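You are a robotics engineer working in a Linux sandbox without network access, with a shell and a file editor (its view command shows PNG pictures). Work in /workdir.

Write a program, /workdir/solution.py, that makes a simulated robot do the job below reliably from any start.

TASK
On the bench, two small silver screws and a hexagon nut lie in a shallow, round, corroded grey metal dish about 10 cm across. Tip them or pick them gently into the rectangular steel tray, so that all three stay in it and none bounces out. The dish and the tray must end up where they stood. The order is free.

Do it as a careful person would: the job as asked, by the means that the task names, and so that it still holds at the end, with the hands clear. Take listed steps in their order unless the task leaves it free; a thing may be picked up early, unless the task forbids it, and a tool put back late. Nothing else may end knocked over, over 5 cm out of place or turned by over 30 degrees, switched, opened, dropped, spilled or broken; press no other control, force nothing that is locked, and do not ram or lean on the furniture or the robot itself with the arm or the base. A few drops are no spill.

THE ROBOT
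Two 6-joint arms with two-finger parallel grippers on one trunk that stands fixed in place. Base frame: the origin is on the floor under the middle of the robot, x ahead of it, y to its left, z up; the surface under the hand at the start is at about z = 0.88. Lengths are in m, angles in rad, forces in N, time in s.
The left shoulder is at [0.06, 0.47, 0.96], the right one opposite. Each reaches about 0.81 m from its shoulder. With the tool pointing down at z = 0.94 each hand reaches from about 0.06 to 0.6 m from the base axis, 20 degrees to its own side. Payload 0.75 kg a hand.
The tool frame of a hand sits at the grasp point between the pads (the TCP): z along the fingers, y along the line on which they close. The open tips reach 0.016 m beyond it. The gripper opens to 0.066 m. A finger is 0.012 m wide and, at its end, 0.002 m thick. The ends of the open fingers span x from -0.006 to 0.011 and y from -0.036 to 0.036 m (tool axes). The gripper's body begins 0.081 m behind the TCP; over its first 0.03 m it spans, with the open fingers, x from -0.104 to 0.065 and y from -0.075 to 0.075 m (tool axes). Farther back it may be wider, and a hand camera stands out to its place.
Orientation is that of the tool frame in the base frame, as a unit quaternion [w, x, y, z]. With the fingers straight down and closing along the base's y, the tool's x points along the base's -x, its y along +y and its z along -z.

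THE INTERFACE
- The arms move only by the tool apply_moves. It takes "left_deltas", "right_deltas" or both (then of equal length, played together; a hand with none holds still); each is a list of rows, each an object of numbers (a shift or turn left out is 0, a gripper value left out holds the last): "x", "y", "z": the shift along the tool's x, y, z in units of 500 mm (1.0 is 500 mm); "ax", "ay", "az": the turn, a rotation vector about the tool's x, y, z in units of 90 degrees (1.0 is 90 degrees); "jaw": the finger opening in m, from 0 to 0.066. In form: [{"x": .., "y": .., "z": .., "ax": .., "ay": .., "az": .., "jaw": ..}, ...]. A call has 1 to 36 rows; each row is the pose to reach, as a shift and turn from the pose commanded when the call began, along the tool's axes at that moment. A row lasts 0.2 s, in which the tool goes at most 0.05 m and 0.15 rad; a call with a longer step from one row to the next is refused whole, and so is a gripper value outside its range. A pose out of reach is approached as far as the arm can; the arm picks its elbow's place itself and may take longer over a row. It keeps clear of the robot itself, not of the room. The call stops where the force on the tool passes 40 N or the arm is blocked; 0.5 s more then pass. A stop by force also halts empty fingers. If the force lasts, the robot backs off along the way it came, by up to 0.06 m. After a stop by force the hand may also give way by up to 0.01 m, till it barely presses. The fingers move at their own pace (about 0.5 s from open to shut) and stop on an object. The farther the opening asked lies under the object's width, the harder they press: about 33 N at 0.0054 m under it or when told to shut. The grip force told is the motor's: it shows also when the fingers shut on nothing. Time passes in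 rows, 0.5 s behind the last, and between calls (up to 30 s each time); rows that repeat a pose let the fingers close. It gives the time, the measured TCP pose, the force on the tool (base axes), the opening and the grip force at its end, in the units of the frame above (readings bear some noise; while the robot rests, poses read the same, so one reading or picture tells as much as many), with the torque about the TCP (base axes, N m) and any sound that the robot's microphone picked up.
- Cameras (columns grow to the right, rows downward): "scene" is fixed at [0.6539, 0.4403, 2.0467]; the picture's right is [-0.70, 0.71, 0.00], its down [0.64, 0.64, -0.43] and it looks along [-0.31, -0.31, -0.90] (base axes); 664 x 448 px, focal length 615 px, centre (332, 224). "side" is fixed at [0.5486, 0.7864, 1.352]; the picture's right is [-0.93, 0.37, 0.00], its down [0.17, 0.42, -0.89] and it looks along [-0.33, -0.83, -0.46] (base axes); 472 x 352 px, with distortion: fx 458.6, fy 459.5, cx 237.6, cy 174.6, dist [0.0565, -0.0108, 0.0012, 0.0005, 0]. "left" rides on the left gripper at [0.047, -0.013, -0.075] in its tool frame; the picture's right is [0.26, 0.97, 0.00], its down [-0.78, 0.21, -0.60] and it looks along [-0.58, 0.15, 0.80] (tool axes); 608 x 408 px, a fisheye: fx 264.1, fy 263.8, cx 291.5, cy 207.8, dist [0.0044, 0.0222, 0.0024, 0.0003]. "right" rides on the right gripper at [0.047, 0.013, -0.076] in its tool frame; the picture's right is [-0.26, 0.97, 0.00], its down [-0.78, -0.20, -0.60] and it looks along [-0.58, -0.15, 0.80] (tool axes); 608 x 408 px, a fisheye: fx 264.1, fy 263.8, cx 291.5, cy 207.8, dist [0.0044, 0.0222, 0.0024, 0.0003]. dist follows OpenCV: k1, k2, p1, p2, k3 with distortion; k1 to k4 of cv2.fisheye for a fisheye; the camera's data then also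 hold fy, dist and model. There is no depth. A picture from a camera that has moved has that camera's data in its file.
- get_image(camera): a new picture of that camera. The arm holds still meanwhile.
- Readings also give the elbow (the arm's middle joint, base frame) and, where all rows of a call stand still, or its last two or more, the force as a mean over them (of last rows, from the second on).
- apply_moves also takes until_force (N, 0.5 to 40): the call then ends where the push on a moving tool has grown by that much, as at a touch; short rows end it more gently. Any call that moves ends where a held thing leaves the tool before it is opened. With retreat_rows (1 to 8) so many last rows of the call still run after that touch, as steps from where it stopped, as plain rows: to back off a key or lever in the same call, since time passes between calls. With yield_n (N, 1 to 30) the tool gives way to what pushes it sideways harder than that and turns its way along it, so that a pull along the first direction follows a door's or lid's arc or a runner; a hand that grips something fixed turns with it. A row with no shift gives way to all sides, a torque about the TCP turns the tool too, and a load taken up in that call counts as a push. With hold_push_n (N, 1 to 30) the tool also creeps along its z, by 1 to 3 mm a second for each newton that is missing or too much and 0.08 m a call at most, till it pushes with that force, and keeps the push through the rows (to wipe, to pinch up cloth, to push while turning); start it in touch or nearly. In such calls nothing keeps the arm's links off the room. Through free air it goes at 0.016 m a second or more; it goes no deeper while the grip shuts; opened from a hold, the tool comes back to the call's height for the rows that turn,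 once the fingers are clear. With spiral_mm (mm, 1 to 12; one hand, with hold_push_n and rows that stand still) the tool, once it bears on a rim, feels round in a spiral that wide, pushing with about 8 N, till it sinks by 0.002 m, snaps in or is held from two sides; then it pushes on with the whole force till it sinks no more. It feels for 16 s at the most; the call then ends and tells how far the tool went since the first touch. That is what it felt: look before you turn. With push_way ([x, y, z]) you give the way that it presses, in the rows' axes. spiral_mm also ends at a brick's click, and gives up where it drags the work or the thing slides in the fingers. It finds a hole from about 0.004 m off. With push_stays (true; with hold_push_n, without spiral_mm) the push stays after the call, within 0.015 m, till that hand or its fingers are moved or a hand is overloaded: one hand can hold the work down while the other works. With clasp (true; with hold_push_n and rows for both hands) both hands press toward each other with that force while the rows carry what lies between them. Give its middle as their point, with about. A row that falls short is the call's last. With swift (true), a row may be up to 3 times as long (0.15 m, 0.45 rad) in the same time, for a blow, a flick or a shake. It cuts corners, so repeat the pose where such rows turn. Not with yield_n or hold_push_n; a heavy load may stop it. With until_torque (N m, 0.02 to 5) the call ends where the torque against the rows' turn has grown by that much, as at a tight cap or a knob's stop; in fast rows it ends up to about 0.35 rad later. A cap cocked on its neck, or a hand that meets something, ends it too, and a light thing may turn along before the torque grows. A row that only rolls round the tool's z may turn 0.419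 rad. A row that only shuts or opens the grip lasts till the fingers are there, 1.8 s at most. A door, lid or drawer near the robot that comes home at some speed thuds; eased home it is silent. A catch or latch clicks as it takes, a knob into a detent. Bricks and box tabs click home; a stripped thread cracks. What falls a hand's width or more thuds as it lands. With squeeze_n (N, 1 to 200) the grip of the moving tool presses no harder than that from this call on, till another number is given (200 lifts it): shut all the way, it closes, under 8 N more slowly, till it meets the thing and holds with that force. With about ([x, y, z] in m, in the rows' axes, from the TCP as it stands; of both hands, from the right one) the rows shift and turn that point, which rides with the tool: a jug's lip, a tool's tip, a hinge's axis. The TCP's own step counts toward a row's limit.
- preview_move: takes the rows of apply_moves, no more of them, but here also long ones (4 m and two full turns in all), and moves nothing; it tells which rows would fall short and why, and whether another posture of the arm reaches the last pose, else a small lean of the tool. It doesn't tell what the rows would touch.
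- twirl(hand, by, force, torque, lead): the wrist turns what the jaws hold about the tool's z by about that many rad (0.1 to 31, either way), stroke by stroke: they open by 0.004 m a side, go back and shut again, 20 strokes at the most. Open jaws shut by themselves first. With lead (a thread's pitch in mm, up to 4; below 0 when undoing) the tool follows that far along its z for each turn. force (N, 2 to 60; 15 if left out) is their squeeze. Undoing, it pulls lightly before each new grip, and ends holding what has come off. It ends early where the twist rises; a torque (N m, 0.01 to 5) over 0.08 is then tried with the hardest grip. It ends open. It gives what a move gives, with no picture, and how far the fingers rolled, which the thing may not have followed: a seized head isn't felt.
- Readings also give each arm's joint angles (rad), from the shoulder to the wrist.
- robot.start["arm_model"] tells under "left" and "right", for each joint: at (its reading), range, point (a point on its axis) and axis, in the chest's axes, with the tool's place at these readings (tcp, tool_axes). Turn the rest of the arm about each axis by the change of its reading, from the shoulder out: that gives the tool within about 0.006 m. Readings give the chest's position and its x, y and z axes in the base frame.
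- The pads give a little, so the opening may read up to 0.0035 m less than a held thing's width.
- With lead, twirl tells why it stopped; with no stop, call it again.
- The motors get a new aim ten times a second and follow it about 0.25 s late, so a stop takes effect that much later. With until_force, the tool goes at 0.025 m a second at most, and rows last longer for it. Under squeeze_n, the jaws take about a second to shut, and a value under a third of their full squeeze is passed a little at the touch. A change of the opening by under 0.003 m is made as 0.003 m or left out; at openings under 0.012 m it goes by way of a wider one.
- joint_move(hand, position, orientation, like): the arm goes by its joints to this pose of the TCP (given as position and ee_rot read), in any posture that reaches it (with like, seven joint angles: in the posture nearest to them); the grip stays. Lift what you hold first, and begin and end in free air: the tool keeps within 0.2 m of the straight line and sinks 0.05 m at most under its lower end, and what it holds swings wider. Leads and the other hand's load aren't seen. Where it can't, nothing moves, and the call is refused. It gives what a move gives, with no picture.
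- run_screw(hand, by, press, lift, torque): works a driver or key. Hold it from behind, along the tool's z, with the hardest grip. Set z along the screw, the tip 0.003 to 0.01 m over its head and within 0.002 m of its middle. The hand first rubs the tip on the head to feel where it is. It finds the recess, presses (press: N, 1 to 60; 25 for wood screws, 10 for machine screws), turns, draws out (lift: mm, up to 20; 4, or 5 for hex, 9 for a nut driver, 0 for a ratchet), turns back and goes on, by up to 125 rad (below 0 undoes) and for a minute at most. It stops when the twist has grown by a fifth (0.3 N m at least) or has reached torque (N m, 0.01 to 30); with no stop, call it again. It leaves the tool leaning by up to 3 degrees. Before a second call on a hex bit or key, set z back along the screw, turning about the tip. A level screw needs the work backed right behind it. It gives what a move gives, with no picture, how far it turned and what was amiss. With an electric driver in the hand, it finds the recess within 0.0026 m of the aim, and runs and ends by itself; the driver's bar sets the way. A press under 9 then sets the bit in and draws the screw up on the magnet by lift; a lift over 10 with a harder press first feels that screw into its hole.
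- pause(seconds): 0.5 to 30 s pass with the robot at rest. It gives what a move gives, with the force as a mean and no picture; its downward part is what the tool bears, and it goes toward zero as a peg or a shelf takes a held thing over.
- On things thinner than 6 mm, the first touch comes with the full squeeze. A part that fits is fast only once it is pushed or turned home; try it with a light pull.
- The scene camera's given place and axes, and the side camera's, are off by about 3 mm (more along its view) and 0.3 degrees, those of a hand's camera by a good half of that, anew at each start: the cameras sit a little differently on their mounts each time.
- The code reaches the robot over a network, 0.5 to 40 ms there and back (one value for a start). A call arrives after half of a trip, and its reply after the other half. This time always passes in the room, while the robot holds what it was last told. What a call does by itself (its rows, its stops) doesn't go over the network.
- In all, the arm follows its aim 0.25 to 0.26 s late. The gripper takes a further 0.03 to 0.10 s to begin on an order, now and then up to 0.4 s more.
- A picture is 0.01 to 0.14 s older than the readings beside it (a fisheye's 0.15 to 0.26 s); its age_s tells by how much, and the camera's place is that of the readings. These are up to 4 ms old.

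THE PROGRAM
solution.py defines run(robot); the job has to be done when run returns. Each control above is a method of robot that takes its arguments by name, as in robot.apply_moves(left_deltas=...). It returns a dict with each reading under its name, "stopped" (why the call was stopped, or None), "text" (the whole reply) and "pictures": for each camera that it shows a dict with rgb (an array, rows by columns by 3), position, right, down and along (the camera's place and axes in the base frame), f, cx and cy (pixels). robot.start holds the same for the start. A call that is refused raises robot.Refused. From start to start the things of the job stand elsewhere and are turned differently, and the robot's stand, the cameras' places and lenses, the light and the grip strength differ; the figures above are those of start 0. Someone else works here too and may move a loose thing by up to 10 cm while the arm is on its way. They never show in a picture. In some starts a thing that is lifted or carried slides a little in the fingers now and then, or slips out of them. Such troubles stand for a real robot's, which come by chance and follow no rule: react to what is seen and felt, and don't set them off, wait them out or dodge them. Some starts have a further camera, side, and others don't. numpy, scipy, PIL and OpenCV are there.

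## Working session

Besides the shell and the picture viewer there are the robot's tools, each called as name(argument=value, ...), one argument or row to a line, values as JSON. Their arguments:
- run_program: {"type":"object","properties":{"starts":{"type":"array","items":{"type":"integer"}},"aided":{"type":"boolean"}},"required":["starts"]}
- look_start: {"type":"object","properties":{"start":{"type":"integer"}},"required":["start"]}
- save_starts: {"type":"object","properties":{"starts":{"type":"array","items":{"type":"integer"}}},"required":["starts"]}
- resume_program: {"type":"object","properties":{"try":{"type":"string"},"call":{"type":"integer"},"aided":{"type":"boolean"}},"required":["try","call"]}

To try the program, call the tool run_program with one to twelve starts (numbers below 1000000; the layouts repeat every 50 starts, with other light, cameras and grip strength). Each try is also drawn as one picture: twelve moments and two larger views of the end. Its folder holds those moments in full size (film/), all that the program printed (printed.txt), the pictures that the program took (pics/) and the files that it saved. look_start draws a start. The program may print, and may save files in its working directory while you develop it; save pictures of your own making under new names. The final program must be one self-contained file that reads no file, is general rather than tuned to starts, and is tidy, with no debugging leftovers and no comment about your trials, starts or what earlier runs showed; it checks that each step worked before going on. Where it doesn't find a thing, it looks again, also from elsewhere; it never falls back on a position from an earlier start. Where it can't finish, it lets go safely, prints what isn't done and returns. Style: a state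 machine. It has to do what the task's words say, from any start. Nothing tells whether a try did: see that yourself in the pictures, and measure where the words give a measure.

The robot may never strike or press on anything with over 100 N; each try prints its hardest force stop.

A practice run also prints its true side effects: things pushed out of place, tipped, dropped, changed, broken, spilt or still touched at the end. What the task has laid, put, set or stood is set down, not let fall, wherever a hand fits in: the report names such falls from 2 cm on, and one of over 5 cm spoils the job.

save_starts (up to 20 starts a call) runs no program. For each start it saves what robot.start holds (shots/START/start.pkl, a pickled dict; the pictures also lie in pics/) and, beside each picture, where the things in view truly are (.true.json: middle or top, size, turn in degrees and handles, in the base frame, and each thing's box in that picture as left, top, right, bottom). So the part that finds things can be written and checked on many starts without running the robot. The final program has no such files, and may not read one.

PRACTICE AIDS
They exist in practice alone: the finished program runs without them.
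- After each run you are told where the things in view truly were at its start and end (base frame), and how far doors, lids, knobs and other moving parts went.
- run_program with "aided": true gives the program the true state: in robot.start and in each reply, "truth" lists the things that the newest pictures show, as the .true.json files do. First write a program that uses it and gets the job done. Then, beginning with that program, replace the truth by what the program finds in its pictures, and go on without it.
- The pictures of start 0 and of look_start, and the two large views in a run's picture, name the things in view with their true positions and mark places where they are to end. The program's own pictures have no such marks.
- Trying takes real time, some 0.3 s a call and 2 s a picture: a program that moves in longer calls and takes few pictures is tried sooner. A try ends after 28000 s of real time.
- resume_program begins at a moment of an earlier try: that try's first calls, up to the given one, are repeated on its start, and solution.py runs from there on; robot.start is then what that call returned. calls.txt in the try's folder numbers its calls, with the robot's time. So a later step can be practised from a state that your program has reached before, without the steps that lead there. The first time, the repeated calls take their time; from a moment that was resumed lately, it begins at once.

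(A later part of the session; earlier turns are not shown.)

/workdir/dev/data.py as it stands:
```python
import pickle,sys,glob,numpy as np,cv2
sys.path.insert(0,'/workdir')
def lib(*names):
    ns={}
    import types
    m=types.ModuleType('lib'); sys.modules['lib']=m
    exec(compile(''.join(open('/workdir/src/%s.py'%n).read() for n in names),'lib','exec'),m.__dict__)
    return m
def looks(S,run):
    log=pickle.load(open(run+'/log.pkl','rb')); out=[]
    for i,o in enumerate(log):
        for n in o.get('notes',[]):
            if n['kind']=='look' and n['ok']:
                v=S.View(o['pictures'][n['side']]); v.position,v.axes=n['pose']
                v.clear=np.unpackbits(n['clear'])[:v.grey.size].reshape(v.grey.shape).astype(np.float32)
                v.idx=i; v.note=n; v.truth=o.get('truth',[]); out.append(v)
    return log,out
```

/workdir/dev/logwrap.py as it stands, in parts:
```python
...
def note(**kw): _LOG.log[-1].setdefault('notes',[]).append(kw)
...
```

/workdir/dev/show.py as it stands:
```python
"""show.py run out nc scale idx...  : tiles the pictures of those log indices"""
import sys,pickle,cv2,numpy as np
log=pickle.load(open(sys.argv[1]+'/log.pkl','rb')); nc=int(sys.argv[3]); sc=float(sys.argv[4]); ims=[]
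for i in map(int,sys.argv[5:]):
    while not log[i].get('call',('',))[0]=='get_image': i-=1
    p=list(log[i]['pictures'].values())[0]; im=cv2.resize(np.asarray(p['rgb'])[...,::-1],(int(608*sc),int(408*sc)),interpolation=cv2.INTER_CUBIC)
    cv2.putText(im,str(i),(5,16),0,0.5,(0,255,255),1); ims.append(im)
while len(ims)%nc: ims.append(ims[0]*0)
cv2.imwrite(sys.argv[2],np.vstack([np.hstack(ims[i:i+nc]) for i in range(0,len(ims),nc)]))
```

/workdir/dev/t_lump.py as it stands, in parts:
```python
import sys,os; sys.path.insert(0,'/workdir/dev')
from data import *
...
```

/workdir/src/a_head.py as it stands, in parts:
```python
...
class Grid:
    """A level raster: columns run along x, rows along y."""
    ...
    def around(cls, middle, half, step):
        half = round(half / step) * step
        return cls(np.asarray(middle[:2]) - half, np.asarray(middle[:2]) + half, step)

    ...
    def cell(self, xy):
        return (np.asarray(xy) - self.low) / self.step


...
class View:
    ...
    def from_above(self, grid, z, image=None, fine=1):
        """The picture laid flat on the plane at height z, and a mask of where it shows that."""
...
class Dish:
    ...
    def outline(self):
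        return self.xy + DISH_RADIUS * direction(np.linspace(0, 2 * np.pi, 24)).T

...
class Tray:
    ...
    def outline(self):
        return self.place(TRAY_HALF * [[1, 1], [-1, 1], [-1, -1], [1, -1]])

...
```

run_program(
  starts=[101,117,118,119,120,121,122,123],
  aided=true,
)

```text
start 101: the program ran to its end; ended at 411 s after 210 calls; force stops 0; side effects: none; picture: runs/012_start101/film.png
truly, at the start (base frame, m): loose screw middle [0.437, -0.003, 0.896], turned -90.0 degrees; steel parts tray middle [0.397, 0.166, 0.891], turned 150.0 degrees; loose screw middle [0.418, -0.057, 0.896], turned 129.0 degrees; large nut middle [0.455, -0.04, 0.896], turned -90.0 degrees; corroded end plate middle [0.43, -0.03, 0.886], turned -90.0 degrees; shaft nut middle [0.615, 0.03, 1.026], turned -70.0 degrees; ribbed pulley middle [0.615, 0.03, 1.017], turned -70.0 degrees; fitted regulator middle [0.591, 0.25, 1.022], turned -90.0 degrees; regulator screw middle [0.601, 0.226, 1.009], turned -90.0 degrees; bright rotor middle [0.613, -0.11, 0.929], turned -90.0 degrees; pulley-up alternator middle [0.615, 0.03, 0.956], turned -70.0 degrees; regulator screw middle [0.601, 0.273, 1.009], turned -90.0 degrees; upper right drawer middle [0.391, -0.198, 0.736], slid to 0.0 (shut 0.0, open 0.32); rusty rotor middle [0.613, -0.23, 0.929], turned -90.0 degrees; clean alternator middle [0.62, 0.25, 0.956], turned -90.0 degrees; upper middle drawer middle [0.391, 0.327, 0.736], slid to 0.0 (shut 0.0, open 0.32)
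truly, at the end (base frame, m): loose screw middle [0.43, 0.149, 0.888], turned -62.0 degrees; steel parts tray middle [0.397, 0.168, 0.891], turned 150.0 degrees; loose screw middle [0.395, 0.17, 0.888], turned 53.0 degrees; large nut middle [0.366, 0.186, 0.888], turned -57.0 degrees; black screwdriver middle [0.414, 0.694, 0.892], turned -35.0 degrees; T-handle wrench middle [0.389, 0.837, 0.887], turned -90.0 degrees; sealed white parts bag middle [0.508, 0.663, 0.904]; cross-peen hammer middle [0.31, 0.865, 0.894], turned -102.0 degrees; flat clear wrapper middle [0.544, 0.862, 0.881], its own corners [[0.511, 0.929, 0.881], [0.494, 0.806, 0.88], [0.578, 0.794, 0.881], [0.595, 0.917, 0.881]], 100% lying open; vice handle middle [0.66, -0.616, 0.942], turned to 2160.0 degrees (shut 0.0, open 6480.0); vice jaw middle [0.66, -0.528, 0.958], slid to 0.03 (shut 0.0, open 0.09)
truly, parts that move: upper right drawer slides from 0 (shut) to 320 (open) mm: 0 at the start, 0 to 0 on the way, 0 at the end; upper middle drawer slides from 0 (shut) to 320 (open) mm: 0 at the start, 0 to 0 on the way, 0 at the end; vice handle turns from 0 (shut) to 6480 (open) degrees: 2160 at the start, 2160 to 2160 on the way, 2160 at the end; vice jaw slides from 0 (shut) to 90 (open) mm: 30 at the start, 30 to 30 on the way, 30 at the end; lower middle drawer slides from 0 (shut) to 320 (open) mm: 0 at the start, 0 to 0 on the way, 0 at the end; lower right drawer slides from 0 (shut) to 320 (open) mm: 0 at the start, 0 to 0 on the way, 0 at the end
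The mode is wall 1
The drop at [0.383 0.113 0.92 ]
The screw slipped out of the fingers.
pick: something lies under the fingers
The drop at [0.405 0.026 0.923]
The screw slipped out of the fingers.
Done: both screws and the nut lie in the tray.

start 117: the program ran to its end; ended at 1078 s after 547 calls; force stops 0; side effects: none; picture: runs/012_start117/film.png
truly, at the start (base frame, m): loose screw middle [0.437, -0.003, 0.896], turned -90.0 degrees; steel parts tray middle [0.369, 0.185, 0.891], turned 4.0 degrees; loose screw middle [0.418, -0.057, 0.896], turned 129.0 degrees; large nut middle [0.455, -0.04, 0.896], turned -90.0 degrees; corroded end plate middle [0.43, -0.03, 0.886], turned -90.0 degrees; fitted regulator middle [0.591, 0.25, 1.022], turned -90.0 degrees; shaft nut middle [0.615, 0.03, 1.026], turned -70.0 degrees; ribbed pulley middle [0.615, 0.03, 1.017], turned -70.0 degrees; pulley-up alternator middle [0.615, 0.03, 0.956], turned -70.0 degrees; bright rotor middle [0.613, -0.11, 0.929], turned -90.0 degrees; clean alternator middle [0.62, 0.25, 0.956], turned -90.0 degrees; upper right drawer middle [0.391, -0.198, 0.736], slid to 0.0 (shut 0.0, open 0.32); rusty rotor middle [0.613, -0.23, 0.929], turned -90.0 degrees; upper middle drawer middle [0.391, 0.327, 0.736], slid to 0.0 (shut 0.0, open 0.32)
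truly, at the end (base frame, m): loose screw middle [0.41, 0.19, 0.888], turned -59.0 degrees; steel parts tray middle [0.369, 0.188, 0.891], turned 3.0 degrees; loose screw middle [0.332, 0.123, 0.884], turned -110.0 degrees; large nut middle [0.31, 0.162, 0.888], turned 137.0 degrees; black screwdriver middle [0.414, 0.694, 0.892], turned -35.0 degrees; sealed white parts bag middle [0.508, 0.663, 0.904]; T-handle wrench middle [0.389, 0.837, 0.887], turned -90.0 degrees; cross-peen hammer middle [0.31, 0.865, 0.894], turned -102.0 degrees; red case latch middle [0.582, 0.824, 0.909], turned to 0.0 degrees (shut 0.0, open 80.0); flat clear wrapper middle [0.544, 0.862, 0.881], its own corners [[0.511, 0.929, 0.881], [0.494, 0.806, 0.88], [0.578, 0.794, 0.881], [0.595, 0.917, 0.881]], 100% lying open; vice handle middle [0.66, -0.616, 0.942], turned to 2160.0 degrees (shut 0.0, open 6480.0); vice jaw middle [0.66, -0.528, 0.958], slid to 0.03 (shut 0.0, open 0.09)
truly, parts that move: upper right drawer slides from 0 (shut) to 320 (open) mm: 0 at the start, 0 to 0 on the way, 0 at the end; upper middle drawer slides from 0 (shut) to 320 (open) mm: 0 at the start, 0 to 0 on the way, 0 at the end; vice handle turns from 0 (shut) to 6480 (open) degrees: 2160 at the start, 2160 to 2160 on the way, 2160 at the end; vice jaw slides from 0 (shut) to 90 (open) mm: 30 at the start, 30 to 30 on the way, 30 at the end; red case latch turns from 0 (shut) to 80 (open) degrees: 0 at the start, 0 to 0 on the way, 0 at the end; lower right drawer slides from 0 (shut) to 320 (open) mm: 0 at the start, 0 to 0 on the way, 0 at the end; lower middle drawer slides from 0 (shut) to 320 (open) mm: 0 at the start, 0 to 0 on the way, 0 at the end
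The mode is wall 0
The drop at [0.424 0.024 0.922]
The nut slipped out of the fingers.
The drop at [0.363 0.126 0.921]
The screw slipped out of the fingers.
pick: something lies under the fingers
pick: something lies under the fingers
pick: something lies under the fingers
search_bench: a part is missing, and not to be seen on the bench
Not done: not seen in the tray: screw.

start 118: the program ran to its end; ended at 854 s after 436 calls; force stops 0; side effects: none; picture: runs/012_start118/film.png
truly, at the start (base frame, m): loose screw middle [0.437, -0.003, 0.896], turned -90.0 degrees; steel parts tray middle [0.401, 0.108, 0.891], turned 172.0 degrees; loose screw middle [0.418, -0.057, 0.896], turned 129.0 degrees; large nut middle [0.455, -0.04, 0.896], turned -90.0 degrees; corroded end plate middle [0.43, -0.03, 0.886], turned -90.0 degrees; fitted regulator middle [0.591, 0.25, 1.022], turned -90.0 degrees; shaft nut middle [0.615, 0.03, 1.026], turned -70.0 degrees; ribbed pulley middle [0.615, 0.03, 1.017], turned -70.0 degrees; pulley-up alternator middle [0.615, 0.03, 0.956], turned -70.0 degrees; upper right drawer middle [0.391, -0.198, 0.736], slid to 0.0 (shut 0.0, open 0.32); bright rotor middle [0.613, -0.11, 0.929], turned -90.0 degrees; clean alternator middle [0.62, 0.25, 0.956], turned -90.0 degrees; rusty rotor middle [0.613, -0.23, 0.929], turned -90.0 degrees; upper middle drawer middle [0.391, 0.327, 0.736], slid to 0.0 (shut 0.0, open 0.32)
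truly, at the end (base frame, m): loose screw middle [0.449, 0.041, 0.884], turned -131.0 degrees; steel parts tray middle [0.4, 0.113, 0.891], turned 173.0 degrees; loose screw middle [0.436, 0.108, 0.888], turned 155.0 degrees; large nut middle [0.363, 0.115, 0.888], turned 137.0 degrees; black screwdriver middle [0.413, 0.694, 0.892], turned -35.0 degrees; sealed white parts bag middle [0.508, 0.663, 0.904]; T-handle wrench middle [0.389, 0.837, 0.887], turned -90.0 degrees; cross-peen hammer middle [0.31, 0.865, 0.894], turned -102.0 degrees; red case latch middle [0.581, 0.824, 0.909], turned to 0.0 degrees (shut 0.0, open 80.0); vice handle middle [0.66, -0.615, 0.942], turned to 2160.0 degrees (shut 0.0, open 6480.0); flat clear wrapper middle [0.544, 0.862, 0.881], its own corners [[0.511, 0.929, 0.881], [0.494, 0.806, 0.88], [0.578, 0.794, 0.881], [0.595, 0.918, 0.881]], 100% lying open; vice jaw middle [0.66, -0.528, 0.958], slid to 0.03 (shut 0.0, open 0.09)
truly, parts that move: upper right drawer slides from 0 (shut) to 320 (open) mm: 0 at the start, 0 to 0 on the way, 0 at the end; upper middle drawer slides from 0 (shut) to 320 (open) mm: 0 at the start, 0 to 0 on the way, 0 at the end; vice handle turns from 0 (shut) to 6480 (open) degrees: 2160 at the start, 2160 to 2160 on the way, 2160 at the end; vice jaw slides from 0 (shut) to 90 (open) mm: 30 at the start, 30 to 30 on the way, 30 at the end; red case latch turns from 0 (shut) to 80 (open) degrees: 0 at the start, 0 to 0 on the way, 0 at the end; lower right drawer slides from 0 (shut) to 320 (open) mm: 0 at the start, 0 to 0 on the way, 0 at the end; lower middle drawer slides from 0 (shut) to 320 (open) mm: 0 at the start, 0 to 0 on the way, 0 at the end
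The mode is wall 0
The drop at [0.432 0.048 0.92 ]
The nut slipped out of the fingers.
The drop at [0.441 0.046 0.921]
The screw slipped out of the fingers.
pick: something lies under the fingers
pick: something lies under the fingers
pick: something lies under the fingers
pick: something lies under the fingers
search_bench: a part is missing, and not to be seen on the bench
Not done: not seen in the tray: screw.

start 119: the program ran to its end; ended at 492 s after 262 calls; force stops 0; side effects: none; picture: runs/012_start119/film.png
truly, at the start (base frame, m): loose screw middle [0.437, -0.003, 0.896], turned -90.0 degrees; steel parts tray middle [0.384, 0.218, 0.891], turned -61.0 degrees; loose screw middle [0.418, -0.057, 0.896], turned 129.0 degrees; large nut middle [0.455, -0.04, 0.896], turned -90.0 degrees; corroded end plate middle [0.43, -0.03, 0.886], turned -90.0 degrees; shaft nut middle [0.615, 0.03, 1.026], turned -70.0 degrees; ribbed pulley middle [0.615, 0.03, 1.017], turned -70.0 degrees; fitted regulator middle [0.591, 0.25, 1.022], turned -90.0 degrees; pulley-up alternator middle [0.615, 0.03, 0.956], turned -70.0 degrees; bright rotor middle [0.613, -0.11, 0.929], turned -90.0 degrees; upper right drawer middle [0.391, -0.198, 0.736], slid to 0.0 (shut 0.0, open 0.32); rusty rotor middle [0.613, -0.23, 0.929], turned -90.0 degrees; clean alternator middle [0.62, 0.25, 0.956], turned -90.0 degrees; upper middle drawer middle [0.391, 0.327, 0.736], slid to 0.0 (shut 0.0, open 0.32)
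truly, at the end (base frame, m): loose screw middle [0.364, 0.251, 0.888], turned -46.0 degrees; steel parts tray middle [0.383, 0.217, 0.891], turned -60.0 degrees; loose screw middle [0.389, 0.217, 0.888], turned -59.0 degrees; large nut middle [0.403, 0.186, 0.888], turned -55.0 degrees; black screwdriver middle [0.414, 0.694, 0.892], turned -35.0 degrees; T-handle wrench middle [0.389, 0.837, 0.887], turned -90.0 degrees; sealed white parts bag middle [0.508, 0.663, 0.904]; cross-peen hammer middle [0.31, 0.865, 0.894], turned -102.0 degrees; red case latch middle [0.582, 0.824, 0.909], turned to 0.0 degrees (shut 0.0, open 80.0); flat clear wrapper middle [0.544, 0.862, 0.881], its own corners [[0.511, 0.929, 0.881], [0.494, 0.806, 0.88], [0.578, 0.794, 0.881], [0.595, 0.917, 0.881]], 100% lying open; vice handle middle [0.66, -0.616, 0.942], turned to 2160.0 degrees (shut 0.0, open 6480.0); stubby screwdriver middle [0.368, 1.03, 0.897], turned -99.0 degrees; thick press ring middle [0.658, 0.828, 0.961], turned -90.0 degrees; tool case lid middle [0.657, 0.793, 0.925], turned to -0.0 degrees (shut 0.0, open 110.0)
truly, parts that move: upper right drawer slides from 0 (shut) to 320 (open) mm: 0 at the start, 0 to 0 on the way, 0 at the end; upper middle drawer slides from 0 (shut) to 320 (open) mm: 0 at the start, 0 to 0 on the way, 0 at the end; vice handle turns from 0 (shut) to 6480 (open) degrees: 2160 at the start, 2160 to 2160 on the way, 2160 at the end; vice jaw slides from 0 (shut) to 90 (open) mm: 30 at the start, 30 to 30 on the way, 30 at the end; red case latch turns from 0 (shut) to 80 (open) degrees: 0 at the start, 0 to 0 on the way, 0 at the end; lower right drawer slides from 0 (shut) to 320 (open) mm: 0 at the start, 0 to 0 on the way, 0 at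 the end; lower middle drawer slides from 0 (shut) to 320 (open) mm: 0 at the start, 0 to 0 on the way, 0 at the end; tool case lid turns from 0 (shut) to 110 (open) degrees: -0 at the start, -0 to -0 on the way, -0 at the end
The mode is wall 1
STOP 18 apply_moves stopped in row 5 (left hand): the held thing left the tool; the commanded pose is now the measured one
The nut slipped out of the fingers.
The drop at [0.373 0.116 0.921]
The screw slipped out of the fingers.
STOP 84 apply_moves stopped in row 7 (left hand): the held thing left the tool; the commanded pose is now the measured one
The screw slipped out of the fingers.
The drop at [0.415 0.144 0.92 ]
The screw slipped out of the fingers.
Done: both screws and the nut lie in the tray.

start 120: the program ran to its end; ended at 344 s after 166 calls; force stops 0; side effects: none; picture: runs/012_start120/film.png
truly, at the start (base frame, m): loose screw middle [0.437, 0.047, 0.896], turned -90.0 degrees; steel parts tray middle [0.359, 0.316, 0.891], turned 142.0 degrees; loose screw middle [0.418, -0.007, 0.896], turned 129.0 degrees; large nut middle [0.455, 0.01, 0.896], turned -90.0 degrees; corroded end plate middle [0.43, 0.02, 0.886], turned -90.0 degrees; fitted regulator middle [0.591, 0.3, 1.022], turned -90.0 degrees; shaft nut middle [0.615, 0.08, 1.026], turned -70.0 degrees; ribbed pulley middle [0.615, 0.08, 1.017], turned -70.0 degrees; bright rotor middle [0.613, -0.06, 0.929], turned -90.0 degrees; pulley-up alternator middle [0.615, 0.08, 0.956], turned -70.0 degrees; clean alternator middle [0.62, 0.3, 0.956], turned -90.0 degrees; upper right drawer middle [0.391, -0.148, 0.736], slid to 0.0 (shut 0.0, open 0.32); rusty rotor middle [0.613, -0.18, 0.929], turned -90.0 degrees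; upper middle drawer middle [0.391, 0.377, 0.736], slid to 0.0 (shut 0.0, open 0.32)
truly, at the end (base frame, m): loose screw middle [0.35, 0.322, 0.888], turned -134.0 degrees; steel parts tray middle [0.36, 0.317, 0.891], turned 142.0 degrees; loose screw middle [0.332, 0.342, 0.888], turned 173.0 degrees; large nut middle [0.388, 0.297, 0.888], turned -135.0 degrees; sealed white parts bag middle [0.508, 0.713, 0.904]
truly, parts that move: upper right drawer slides from 0 (shut) to 320 (open) mm: 0 at the start, 0 to 0 on the way, 0 at the end; upper middle drawer slides from 0 (shut) to 320 (open) mm: 0 at the start, 0 to 0 on the way, 0 at the end; lower right drawer slides from 0 (shut) to 320 (open) mm: 0 at the start, 0 to 0 on the way, 0 at the end; lower middle drawer slides from 0 (shut) to 320 (open) mm: 0 at the start, 0 to 0 on the way, 0 at the end
The mode is wall 0
The drop at [0.403 0.242 0.921]
The nut slipped out of the fingers.
The drop at [0.357 0.251 0.921]
The screw slipped out of the fingers.
Done: both screws and the nut lie in the tray.

start 121: the program ran to its end; ended at 863 s after 446 calls; force stops 0; side effects: parts tray was pushed out of place; picture: runs/012_start121/film.png
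truly, at the start (base frame, m): loose screw middle [0.437, 0.047, 0.896], turned -90.0 degrees; steel parts tray middle [0.367, 0.287, 0.891], turned 44.0 degrees; loose screw middle [0.418, -0.007, 0.896], turned 129.0 degrees; large nut middle [0.455, 0.01, 0.896], turned -90.0 degrees; corroded end plate middle [0.43, 0.02, 0.886], turned -90.0 degrees; fitted regulator middle [0.591, 0.3, 1.022], turned -90.0 degrees; regulator screw middle [0.601, 0.276, 1.009], turned -90.0 degrees; shaft nut middle [0.615, 0.08, 1.026], turned -70.0 degrees; ribbed pulley middle [0.615, 0.08, 1.017], turned -70.0 degrees; pulley-up alternator middle [0.615, 0.08, 0.956], turned -70.0 degrees; clean alternator middle [0.62, 0.3, 0.956], turned -90.0 degrees; bright rotor middle [0.613, -0.06, 0.929], turned -90.0 degrees; upper right drawer middle [0.391, -0.148, 0.736], slid to 0.0 (shut 0.0, open 0.32); rusty rotor middle [0.613, -0.18, 0.929], turned -90.0 degrees; upper middle drawer middle [0.391, 0.377, 0.736], slid to 0.0 (shut 0.0, open 0.32)
truly, at the end (base frame, m): loose screw middle [0.446, 0.11, 0.894], turned -34.0 degrees; steel parts tray middle [0.479, 0.105, 0.897], turned -10.0 degrees; loose screw middle [0.475, 0.106, 0.894], turned 140.0 degrees; large nut middle [0.511, 0.104, 0.894], turned -74.0 degrees
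truly, parts that move: upper right drawer slides from 0 (shut) to 320 (open) mm: 0 at the start, 0 to 0 on the way, 0 at the end; upper middle drawer slides from 0 (shut) to 320 (open) mm: 0 at the start, 0 to 0 on the way, 0 at the end; vice handle turns from 0 (shut) to 6480 (open) degrees: 2160 at the start, 2160 to 2160 on the way, 2160 at the end; lower right drawer slides from 0 (shut) to 320 (open) mm: 0 at the start, 0 to 0 on the way, 0 at the end; lower middle drawer slides from 0 (shut) to 320 (open) mm: 0 at the start, 0 to 0 on the way, 0 at the end; red case latch turns from 0 (shut) to 80 (open) degrees: 0 at the start, 0 to 0 on the way, 0 at the end; tool case lid turns from 0 (shut) to 110 (open) degrees: -0 at the start, -0 to -0 on the way, -0 at the end
The mode is wall 2
The drop at [0.386 0.227 0.921]
The screw slipped out of the fingers.
The drop at [0.463 0.069 0.925]
The lump slipped out of the fingers.
set_down: something lies under the fingers
Done: both screws and the nut lie in the tray.

start 122: the program ran to its end; ended at 384 s after 196 calls; force stops 0; side effects: none; picture: runs/012_start122/film.png
truly, at the start (base frame, m): loose screw middle [0.437, -0.003, 0.896], turned -90.0 degrees; steel parts tray middle [0.382, 0.136, 0.891], turned 0.0 degrees; loose screw middle [0.418, -0.057, 0.896], turned 129.0 degrees; large nut middle [0.455, -0.04, 0.896], turned -90.0 degrees; corroded end plate middle [0.43, -0.03, 0.886], turned -90.0 degrees; shaft nut middle [0.615, 0.03, 1.026], turned -70.0 degrees; ribbed pulley middle [0.615, 0.03, 1.017], turned -70.0 degrees; fitted regulator middle [0.591, 0.25, 1.022], turned -90.0 degrees; regulator screw middle [0.601, 0.226, 1.009], turned -90.0 degrees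; upper right drawer middle [0.391, -0.198, 0.736], slid to 0.0 (shut 0.0, open 0.32); regulator screw middle [0.601, 0.273, 1.009], turned -90.0 degrees; bright rotor middle [0.613, -0.11, 0.929], turned -90.0 degrees; pulley-up alternator middle [0.615, 0.03, 0.956], turned -70.0 degrees; rusty rotor middle [0.613, -0.23, 0.929], turned -90.0 degrees; clean alternator middle [0.62, 0.25, 0.956], turned -90.0 degrees
truly, at the end (base frame, m): loose screw middle [0.347, 0.135, 0.888], turned -54.0 degrees; steel parts tray middle [0.382, 0.136, 0.891], turned 0.0 degrees; loose screw middle [0.422, 0.137, 0.888], turned 154.0 degrees; large nut middle [0.383, 0.136, 0.888], turned 121.0 degrees; sealed white parts bag middle [0.508, 0.663, 0.904]; vice handle middle [0.66, -0.616, 0.942], turned to 2160.0 degrees (shut 0.0, open 6480.0)
truly, parts that move: upper right drawer slides from 0 (shut) to 320 (open) mm: 0 at the start, 0 to 0 on the way, 0 at the end; vice handle turns from 0 (shut) to 6480 (open) degrees: 2160 at the start, 2160 to 2160 on the way, 2160 at the end; upper middle drawer slides from 0 (shut) to 320 (open) mm: 0 at the start, 0 to 0 on the way, 0 at the end; lower right drawer slides from 0 (shut) to 320 (open) mm: 0 at the start, 0 to 0 on the way, 0 at the end; lower middle drawer slides from 0 (shut) to 320 (open) mm: 0 at the start, 0 to 0 on the way, 0 at the end
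The mode is wall 0
The drop at [0.398 0.082 0.922]
The nut slipped out of the fingers.
The drop at [0.414 0.032 0.924]
The screw slipped out of the fingers.
Done: both screws and the nut lie in the tray.

start 123: the program ran to its end; ended at 1099 s after 571 calls; force stops 0; side effects: none; picture: runs/012_start123/film.png
truly, at the start (base frame, m): loose screw middle [0.437, -0.053, 0.896], turned -90.0 degrees; steel parts tray middle [0.386, 0.134, 0.891], turned 94.0 degrees; loose screw middle [0.418, -0.107, 0.896], turned 129.0 degrees; large nut middle [0.455, -0.09, 0.896], turned -90.0 degrees; corroded end plate middle [0.43, -0.08, 0.886], turned -90.0 degrees; fitted regulator middle [0.591, 0.2, 1.022], turned -90.0 degrees; regulator screw middle [0.601, 0.176, 1.009], turned -90.0 degrees; shaft nut middle [0.615, -0.02, 1.026], turned -70.0 degrees; ribbed pulley middle [0.615, -0.02, 1.017], turned -70.0 degrees; bright rotor middle [0.613, -0.16, 0.929], turned -90.0 degrees; regulator screw middle [0.601, 0.223, 1.009], turned -90.0 degrees; rusty rotor middle [0.613, -0.28, 0.929], turned -90.0 degrees; pulley-up alternator middle [0.615, -0.02, 0.956], turned -70.0 degrees; upper right drawer middle [0.391, -0.248, 0.736], slid to 0.0 (shut 0.0, open 0.32); clean alternator middle [0.62, 0.2, 0.956], turned -90.0 degrees; upper middle drawer middle [0.391, 0.277, 0.736], slid to 0.0 (shut 0.0, open 0.32)
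truly, at the end (base frame, m): loose screw middle [0.188, 0.122, 0.05], turned -71.0 degrees; steel parts tray middle [0.41, 0.133, 0.891], turned 76.0 degrees; loose screw middle [0.407, 0.132, 0.888], turned 133.0 degrees; large nut middle [0.401, 0.098, 0.888], turned -81.0 degrees; black screwdriver middle [0.413, 0.644, 0.892], turned -35.0 degrees; sealed white parts bag middle [0.508, 0.613, 0.904]; flat clear wrapper middle [0.544, 0.812, 0.881], its own corners [[0.511, 0.879, 0.881], [0.494, 0.756, 0.88], [0.578, 0.744, 0.881], [0.595, 0.868, 0.881]], 100% lying open; vice jaw middle [0.66, -0.578, 0.958], slid to 0.03 (shut 0.0, open 0.09); vice handle middle [0.66, -0.665, 0.942], turned to 2160.0 degrees (shut 0.0, open 6480.0); thick press ring middle [0.658, 0.778, 0.961], turned -90.0 degrees
truly, parts that move: upper right drawer slides from 0 (shut) to 320 (open) mm: 0 at the start, 0 to 0 on the way, 0 at the end; upper middle drawer slides from 0 (shut) to 320 (open) mm: 0 at the start, 0 to 0 on the way, 0 at the end; vice jaw slides from 0 (shut) to 90 (open) mm: 30 at the start, 30 to 30 on the way, 30 at the end; vice handle turns from 0 (shut) to 6480 (open) degrees: 2160 at the start, 2160 to 2160 on the way, 2160 at the end; lower middle drawer slides from 0 (shut) to 320 (open) mm: 0 at the start, 0 to 0 on the way, 0 at the end; lower right drawer slides from 0 (shut) to 320 (open) mm: 0 at the start, 0 to 0 on the way, 0 at the end; tool case lid turns from 0 (shut) to 110 (open) degrees: -0 at the start, -0 to -0 on the way, -0 at the end; red case latch turns from 0 (shut) to 80 (open) degrees: 0 at the start, 0 to 0 on the way, 0 at the end
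The mode is wall 1
The drop at [0.421 0.053 0.922]
The screw slipped out of the fingers.
The drop at [0.411 0.053 0.925]
The screw slipped out of the fingers.
search_bench: a part is missing, and not to be seen on the bench
search_bench: a part is missing, and not to be seen on the bench
Not done: not seen in the tray: screw.
```

```bash
cd /workdir && for s in 121 123; do echo "== $s"; grep -v "search_bench -> search_bench\|lowered\|start_search ->" runs/012_start$s/out.txt | cut -c1-170 | tail -n +14| head -48; done
```

```text
== 121
46 set_down -> check_tray
49 check_tray -> check_dish 368 288 0.97 nut 0.84 screw 0.90
52 check_dish -> approach screw(437 49) 0.90 | left screw 0.90 ang 20 open 34 tilt 30 cost 0.19 rel 0.884 cost 0.70
55 approach -> pick | left screw 0.95 ang 22 open 34 tilt 30 cost 0.17 rel 0.884 cost 0.70
60 pick -> carry width 0.0216 tipz 0.9198
The drop at [0.386 0.227 0.921]
The screw slipped out of the fingers.
74 check_tray -> check_dish 368 288 0.97 nut 0.83 screw 0.96
83 check_dish -> start_search 
275 search_bench -> approach screw(490 609) 0.89 screw(510 614) 0.75 screw(481 632) 0.62 | left screw 0.89 ang 352 open 17 tilt 30 cost 1.77 rel 0.884 cost 0.70
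281 approach -> pick | left screw 0.85 ang 184 open 24 tilt 36 cost 2.77 rel 0.884 cost 0.70
286 pick -> check_dish width 0.0240 tipz 0.8817
296 check_dish -> start_search 
314 search_bench -> approach lump(394 233) 0.70 | left lump 0.70 ang 0 open 42 tilt 30 cost 0.57 rel 0.884 cost 0.70
317 approach -> pick | left lump 0.70 ang 0 open 42 tilt 30 cost 0.57 rel 0.884 cost 0.70
324 pick -> carry width 0.0028 tipz 0.9157
327 carry -> carry width 0.0028 tipz 0.9158
The drop at [0.463 0.069 0.925]
The lump slipped out of the fingers.
341 check_tray -> check_tray 483 109 0.72 
350 check_tray -> check_dish 483 109 0.72 nut 0.84 screw 0.95
359 check_dish -> start_search 
368 search_bench -> approach screw(414 233) 0.96 | left screw 0.96 ang 36 open 34 tilt 30 cost 0.18 rel 0.884 cost 0.15
371 approach -> pick | left screw 0.98 ang 38 open 34 tilt 30 cost 0.16 rel 0.884 cost 0.15
376 pick -> carry width 0.0218 tipz 0.9194
379 carry -> carry width 0.0218 tipz 0.9246
382 carry -> set_down width 0.0218 tipz 0.9167
386 set_down -> survey
389 survey -> check_tray dish 430 19 0.88 tray 482 109 170 0.91
399 check_tray -> check_dish 482 109 0.91 nut 0.82 screw 0.97
408 check_dish -> start_search 
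417 search_bench -> approach screw(413 234) 0.97 | left screw 0.97 ang 40 open 34 tilt 30 cost 0.14 rel 0.884 cost 0.15
420 approach -> pick | left screw 0.98 ang 40 open 34 tilt 30 cost 0.14 rel 0.884 cost 0.15
425 pick -> carry width 0.0218 tipz 0.9186
428 carry -> set_down width 0.0218 tipz 0.9230
set_down: something lies under the fingers
438 survey -> check_tray dish 430 17 0.86 tray 480 106 170 0.88
442 check_tray -> check_dish 480 106 0.88 nut 0.78 screw 0.94 screw 0.92
445 check_dish -> None 
Done: both screws and the nut lie in the tray.
== 123
The screw slipped out of the fingers.
53 check_tray -> check_dish 386 135 1.08 nut 0.79
56 check_dish -> approach screw(419 -105) 0.91 | left screw 0.91 ang 22 open 34 tilt 36 cost 0.19 rel 0.884 cost 0.24
59 approach -> pick | left screw 0.89 ang 20 open 34 tilt 36 cost 0.21 rel 0.884 cost 0.24
64 pick -> carry width 0.0216 tipz 0.9222
67 carry -> set_down width 0.0216 tipz 0.9158
71 set_down -> check_tray
80 check_tray -> check_dish 386 135 1.08 nut 0.77 screw 0.97
89 check_dish -> start_search 
101 search_bench -> approach screw(422 49) 0.61 | left screw 0.61 ang 352 open 24 tilt 30 cost 1.84 rel 0.884 cost 0.27
107 approach -> pick | left screw 0.90 ang 182 open 34 tilt 9 cost 1.08 rel 0.884 cost 0.27
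112 pick -> carry width 0.0086 tipz 0.9175
The drop at [0.411 0.053 0.925]
The screw slipped out of the fingers.
126 check_tray -> check_dish 386 135 1.08 nut 0.83 screw 0.97
135 check_dish -> start_search 
147 search_bench -> approach lump(413 53) 1.06 | left lump 1.06 ang 0 open 42 tilt 30 cost 0.43 rel 0.884 cost 0.27
150 approach -> pick | left lump 1.06 ang 0 open 42 tilt 30 cost 0.43 rel 0.884 cost 0.27
157 pick -> carry width 0.0064 tipz 0.9164
160 carry -> carry width 0.0040 tipz 0.9194
163 carry -> set_down width 0.0040 tipz 0.9155
169 set_down -> survey
172 survey -> check_tray dish 429 -79 0.93 tray 408 135 75 1.02
182 check_tray -> check_dish 408 135 1.02 nut 0.79 screw 0.97
191 check_dish -> start_search 
search_bench: a part is missing, and not to be seen on the bench
372 survey -> check_tray dish 429 -79 0.93 tray 408 135 75 1.03
382 check_tray -> check_dish 408 135 1.03 nut 0.78 screw 0.97
391 check_dish -> start_search 
search_bench: a part is missing, and not to be seen on the bench
Not done: not seen in the tray: screw.
```

```bash
cd /workdir && for s in 117 118 101; do echo "== $s"; grep -v "search_bench -> search_bench\|lowered\|start_search ->\|check_tray ->\|set_down ->\|carry ->\|check_dish -> start" runs/012_start$s/out.txt | cut -c1-170 | tail -n +8| head -36; done
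```

```text
== 117
35 check_dish -> approach screw(440 -5) 0.86 screw(420 -60) 0.83 | left screw 0.86 ang 18 open 34 tilt 30 cost 0.18 rel 0.884 cost 0.00
38 approach -> pick | left screw 0.84 ang 20 open 34 tilt 30 cost 0.16 rel 0.884 cost 0.00
43 pick -> carry width 0.0215 tipz 0.9193
62 check_dish -> approach screw(420 -60) 0.84 | left screw 0.84 ang 24 open 34 tilt 30 cost 0.09 rel 0.884 cost 0.16
65 approach -> pick | left screw 0.83 ang 22 open 34 tilt 30 cost 0.11 rel 0.884 cost 0.16
70 pick -> carry width 0.0215 tipz 0.9202
The drop at [0.363 0.126 0.921]
The screw slipped out of the fingers.
111 search_bench -> approach screw(425 28) 0.55 | left screw 0.55 ang 352 open 34 tilt 30 cost 0.91 rel 0.884 cost 0.16
114 approach -> check_dish
136 search_bench -> approach screw(335 118) 0.84 | left screw 0.84 ang 172 open 34 tilt 30 cost 1.78 rel 0.884 cost 0.16
139 approach -> check_dish
176 search_bench -> approach screw(337 119) 0.69 | left screw 0.69 ang 358 open 24 tilt 30 cost 1.66 rel 0.884 cost 0.16
182 approach -> pick | left screw 0.97 ang 178 open 34 tilt 30 cost 1.74 rel 0.884 cost 0.16
pick: something lies under the fingers
189 survey -> check_tray dish 432 -33 0.95 tray 372 181 5 1.03
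226 search_bench -> approach lump(422 32) 1.66 | left lump 1.66 ang 0 open 42 tilt 30 cost 0.21 rel 0.884 cost 0.16
229 approach -> pick | left lump 1.66 ang 0 open 42 tilt 30 cost 0.21 rel 0.884 cost 0.16
234 pick -> carry width 0.0207 tipz 0.9178
292 search_bench -> approach screw(336 118) 0.74 | left screw 0.74 ang 348 open 24 tilt 30 cost 1.38 rel 0.884 cost 0.39
298 approach -> pick | left screw 0.97 ang 178 open 34 tilt 30 cost 1.82 rel 0.884 cost 0.39
pick: something lies under the fingers
305 survey -> check_tray dish 432 -33 0.94 tray 370 182 2 1.03
333 search_bench -> approach screw(335 119) 0.93 | left screw 0.93 ang 176 open 34 tilt 9 cost 1.45 rel 0.884 cost 1.18
339 approach -> pick | left screw 0.49 ang 348 open 34 tilt 30 cost 1.74 rel 0.884 cost 1.18
pick: something lies under the fingers
346 survey -> check_tray dish 432 -33 0.94 tray 370 184 2 1.11
search_bench: a part is missing, and not to be seen on the bench
Not done: not seen in the tray: screw.
== 118
35 check_dish -> approach screw(422 -54) 0.96 screw(441 1) 0.95 | left screw 0.96 ang 22 open 34 tilt 30 cost 0.11 rel 0.884 cost 0.08
38 approach -> pick | left screw 0.97 ang 22 open 34 tilt 30 cost 0.11 rel 0.884 cost 0.08
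43 pick -> carry width 0.0216 tipz 0.9215
62 check_dish -> approach screw(441 1) 0.93 | left screw 0.93 ang 22 open 34 tilt 30 cost 0.15 rel 0.884 cost 0.16
65 approach -> pick | left screw 0.97 ang 24 open 34 tilt 30 cost 0.13 rel 0.884 cost 0.16
70 pick -> carry width 0.0218 tipz 0.9204
The drop at [0.441 0.046 0.921]
The screw slipped out of the fingers.
102 search_bench -> approach nut(431 37) 0.86 screw(451 41) 0.95 | left nut 0.86 ang 50 open 34 tilt 12 cost 3.72 rel 0.884 cost 0.08
105 approach -> pick | left nut 0.82 ang 50 open 34 tilt 12 cost 3.72 rel 0.884 cost 0.08
110 pick -> carry width 0.0209 tipz 0.9172
144 search_bench -> approach screw(453 43) 0.96 | left screw 0.96 ang 142 open 17 tilt 30 cost 1.83 rel 0.884 cost 0.16
147 approach -> pick | left screw 0.98 ang 140 open 17 tilt 30 cost 2.00 rel 0.884 cost 0.16
pick: something lies under the fingers
154 survey -> check_tray dish 434 -27 0.94 tray 403 114 172 1.03
182 search_bench -> approach screw(453 43) 0.97 | left screw 0.97 ang 140 open 17 tilt 30 cost 1.97 rel 0.884 cost 0.22
185 approach -> pick | left screw 0.99 ang 142 open 17 tilt 30 cost 1.89 rel 0.884 cost 0.22
pick: something lies under the fingers
192 survey -> check_tray dish 434 -27 0.94 tray 403 114 172 0.99
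220 search_bench -> approach screw(453 43) 0.95 | left screw 0.95 ang 144 open 24 tilt 39 cost 1.93 rel 0.884 cost 0.24
226 approach -> pick | left screw 0.99 ang 144 open 17 tilt 30 cost 1.77 rel 0.884 cost 0.24
pick: something lies under the fingers
233 survey -> check_tray dish 434 -27 0.94 tray 403 115 172 1.01
261 search_bench -> approach screw(453 43) 0.95 | left screw 0.95 ang 144 open 17 tilt 33 cost 1.73 rel 0.884 cost 0.22
264 approach -> pick | left screw 0.99 ang 142 open 17 tilt 36 cost 1.82 rel 0.884 cost 0.22
pick: something lies under the fingers
271 survey -> check_tray dish 434 -27 0.94 tray 403 117 172 0.93
search_bench: a part is missing, and not to be seen on the bench
Not done: not seen in the tray: screw.
== 101
42 pick -> carry width 0.0217 tipz 0.9195
The drop at [0.383 0.113 0.92 ]
The screw slipped out of the fingers.
59 check_dish -> approach screw(439 0) 0.88 | left screw 0.88 ang 20 open 34 tilt 30 cost 0.17 rel 0.884 cost 0.08
62 approach -> pick | left screw 0.92 ang 22 open 34 tilt 30 cost 0.15 rel 0.884 cost 0.08
67 pick -> carry width 0.0216 tipz 0.9185
101 search_bench -> approach screw(370 97) 0.91 | left screw 0.91 ang 214 open 24 tilt 30 cost 1.16 rel 0.884 cost 0.16
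107 approach -> pick | left screw 0.96 ang 214 open 34 tilt 30 cost 1.35 rel 0.884 cost 0.16
pick: something lies under the fingers
114 survey -> check_tray dish 432 -29 0.95 tray 400 170 150 1.01
142 search_bench -> approach screw(370 98) 0.91 | left screw 0.91 ang 216 open 34 tilt 30 cost 1.39 rel 0.884 cost 0.16
148 approach -> pick | left screw 0.94 ang 212 open 24 tilt 30 cost 1.02 rel 0.884 cost 0.16
153 pick -> carry width 0.0090 tipz 0.9170
The drop at [0.405 0.026 0.923]
The screw slipped out of the fingers.
185 search_bench -> approach screw(396 33) 0.87 | left screw 0.87 ang 314 open 24 tilt 30 cost 0.06 rel 0.884 cost 0.16
191 approach -> pick | left screw 0.95 ang 128 open 17 tilt 30 cost 0.50 rel 0.884 cost 0.16
196 pick -> carry width 0.0089 tipz 0.9189
209 check_dish -> None 
Done: both screws and the nut lie in the tray.
```

```bash
cd /workdir && cat > dev/crops.py <<'E'
"""crops.py out.png run:idx:x:y ... : raw picture + flattened crop"""
import sys; sys.path.insert(0,'/workdir/dev')
from data import *
S=lib('a_head','b_parts'); ims=[]; cache={}
for a in sys.argv[2:]:
    run,idx,x,y=a.split(':'); run=sorted(glob.glob('runs/*'+run))[-1] if '_' not in run else 'runs/'+run
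    if run not in cache: cache={run:looks(S,run)}
    log,vs=cache[run]; v=[v for v in vs if v.idx<=int(idx)][-1]; xy=np.array([int(x),int(y)])/1000
    g=S.Grid.around(xy,.045,.0003); f,s=v.from_above(g,.884,v.rgb.astype(np.float32)); im=np.ascontiguousarray((f[...,::-1]*(.6+.4*s[...,None])).astype(np.uint8))
    (_,D,_),(_,T,an)=v.note['raised']; cv2.polylines(im,[g.cell(S.Tray(T,an).outline()).round().astype(np.int32),g.cell(S.Dish(D).outline()).round().astype(np.int32)],True,(0,255,0),1)
    im=im[::-1].copy(); cv2.putText(im,'%s %d'%(run[-3:],v.idx),(3,14),0,.5,(0,255,255)); ims.append(im)
while len(ims)%5: ims.append(ims[0]*0)
cv2.imwrite(sys.argv[1],np.vstack([np.hstack(ims[i:i+5]) for i in range(0,len(ims),5)]))
E
python dev/crops.py /tmp/a.png 121:86:394:233 121:89:394:233 121:311:394:233 121:314:394:233 121:317:394:233 123:101:415:52 123:107:415:52 123:144:415:52 123:147:415:52 123:150:415:52 117:136:335:118 117:139:335:118 117:182:335:118 117:223:422:32 117:226:422:32 118:102:445:42 118:144:445:42 118:147:445:42 118:264:445:42 121:275:490:609; python dev/show.py runs/012_start121 /tmp/b.png 2 .8 275 281 327 379
```

```text
(no output)
```

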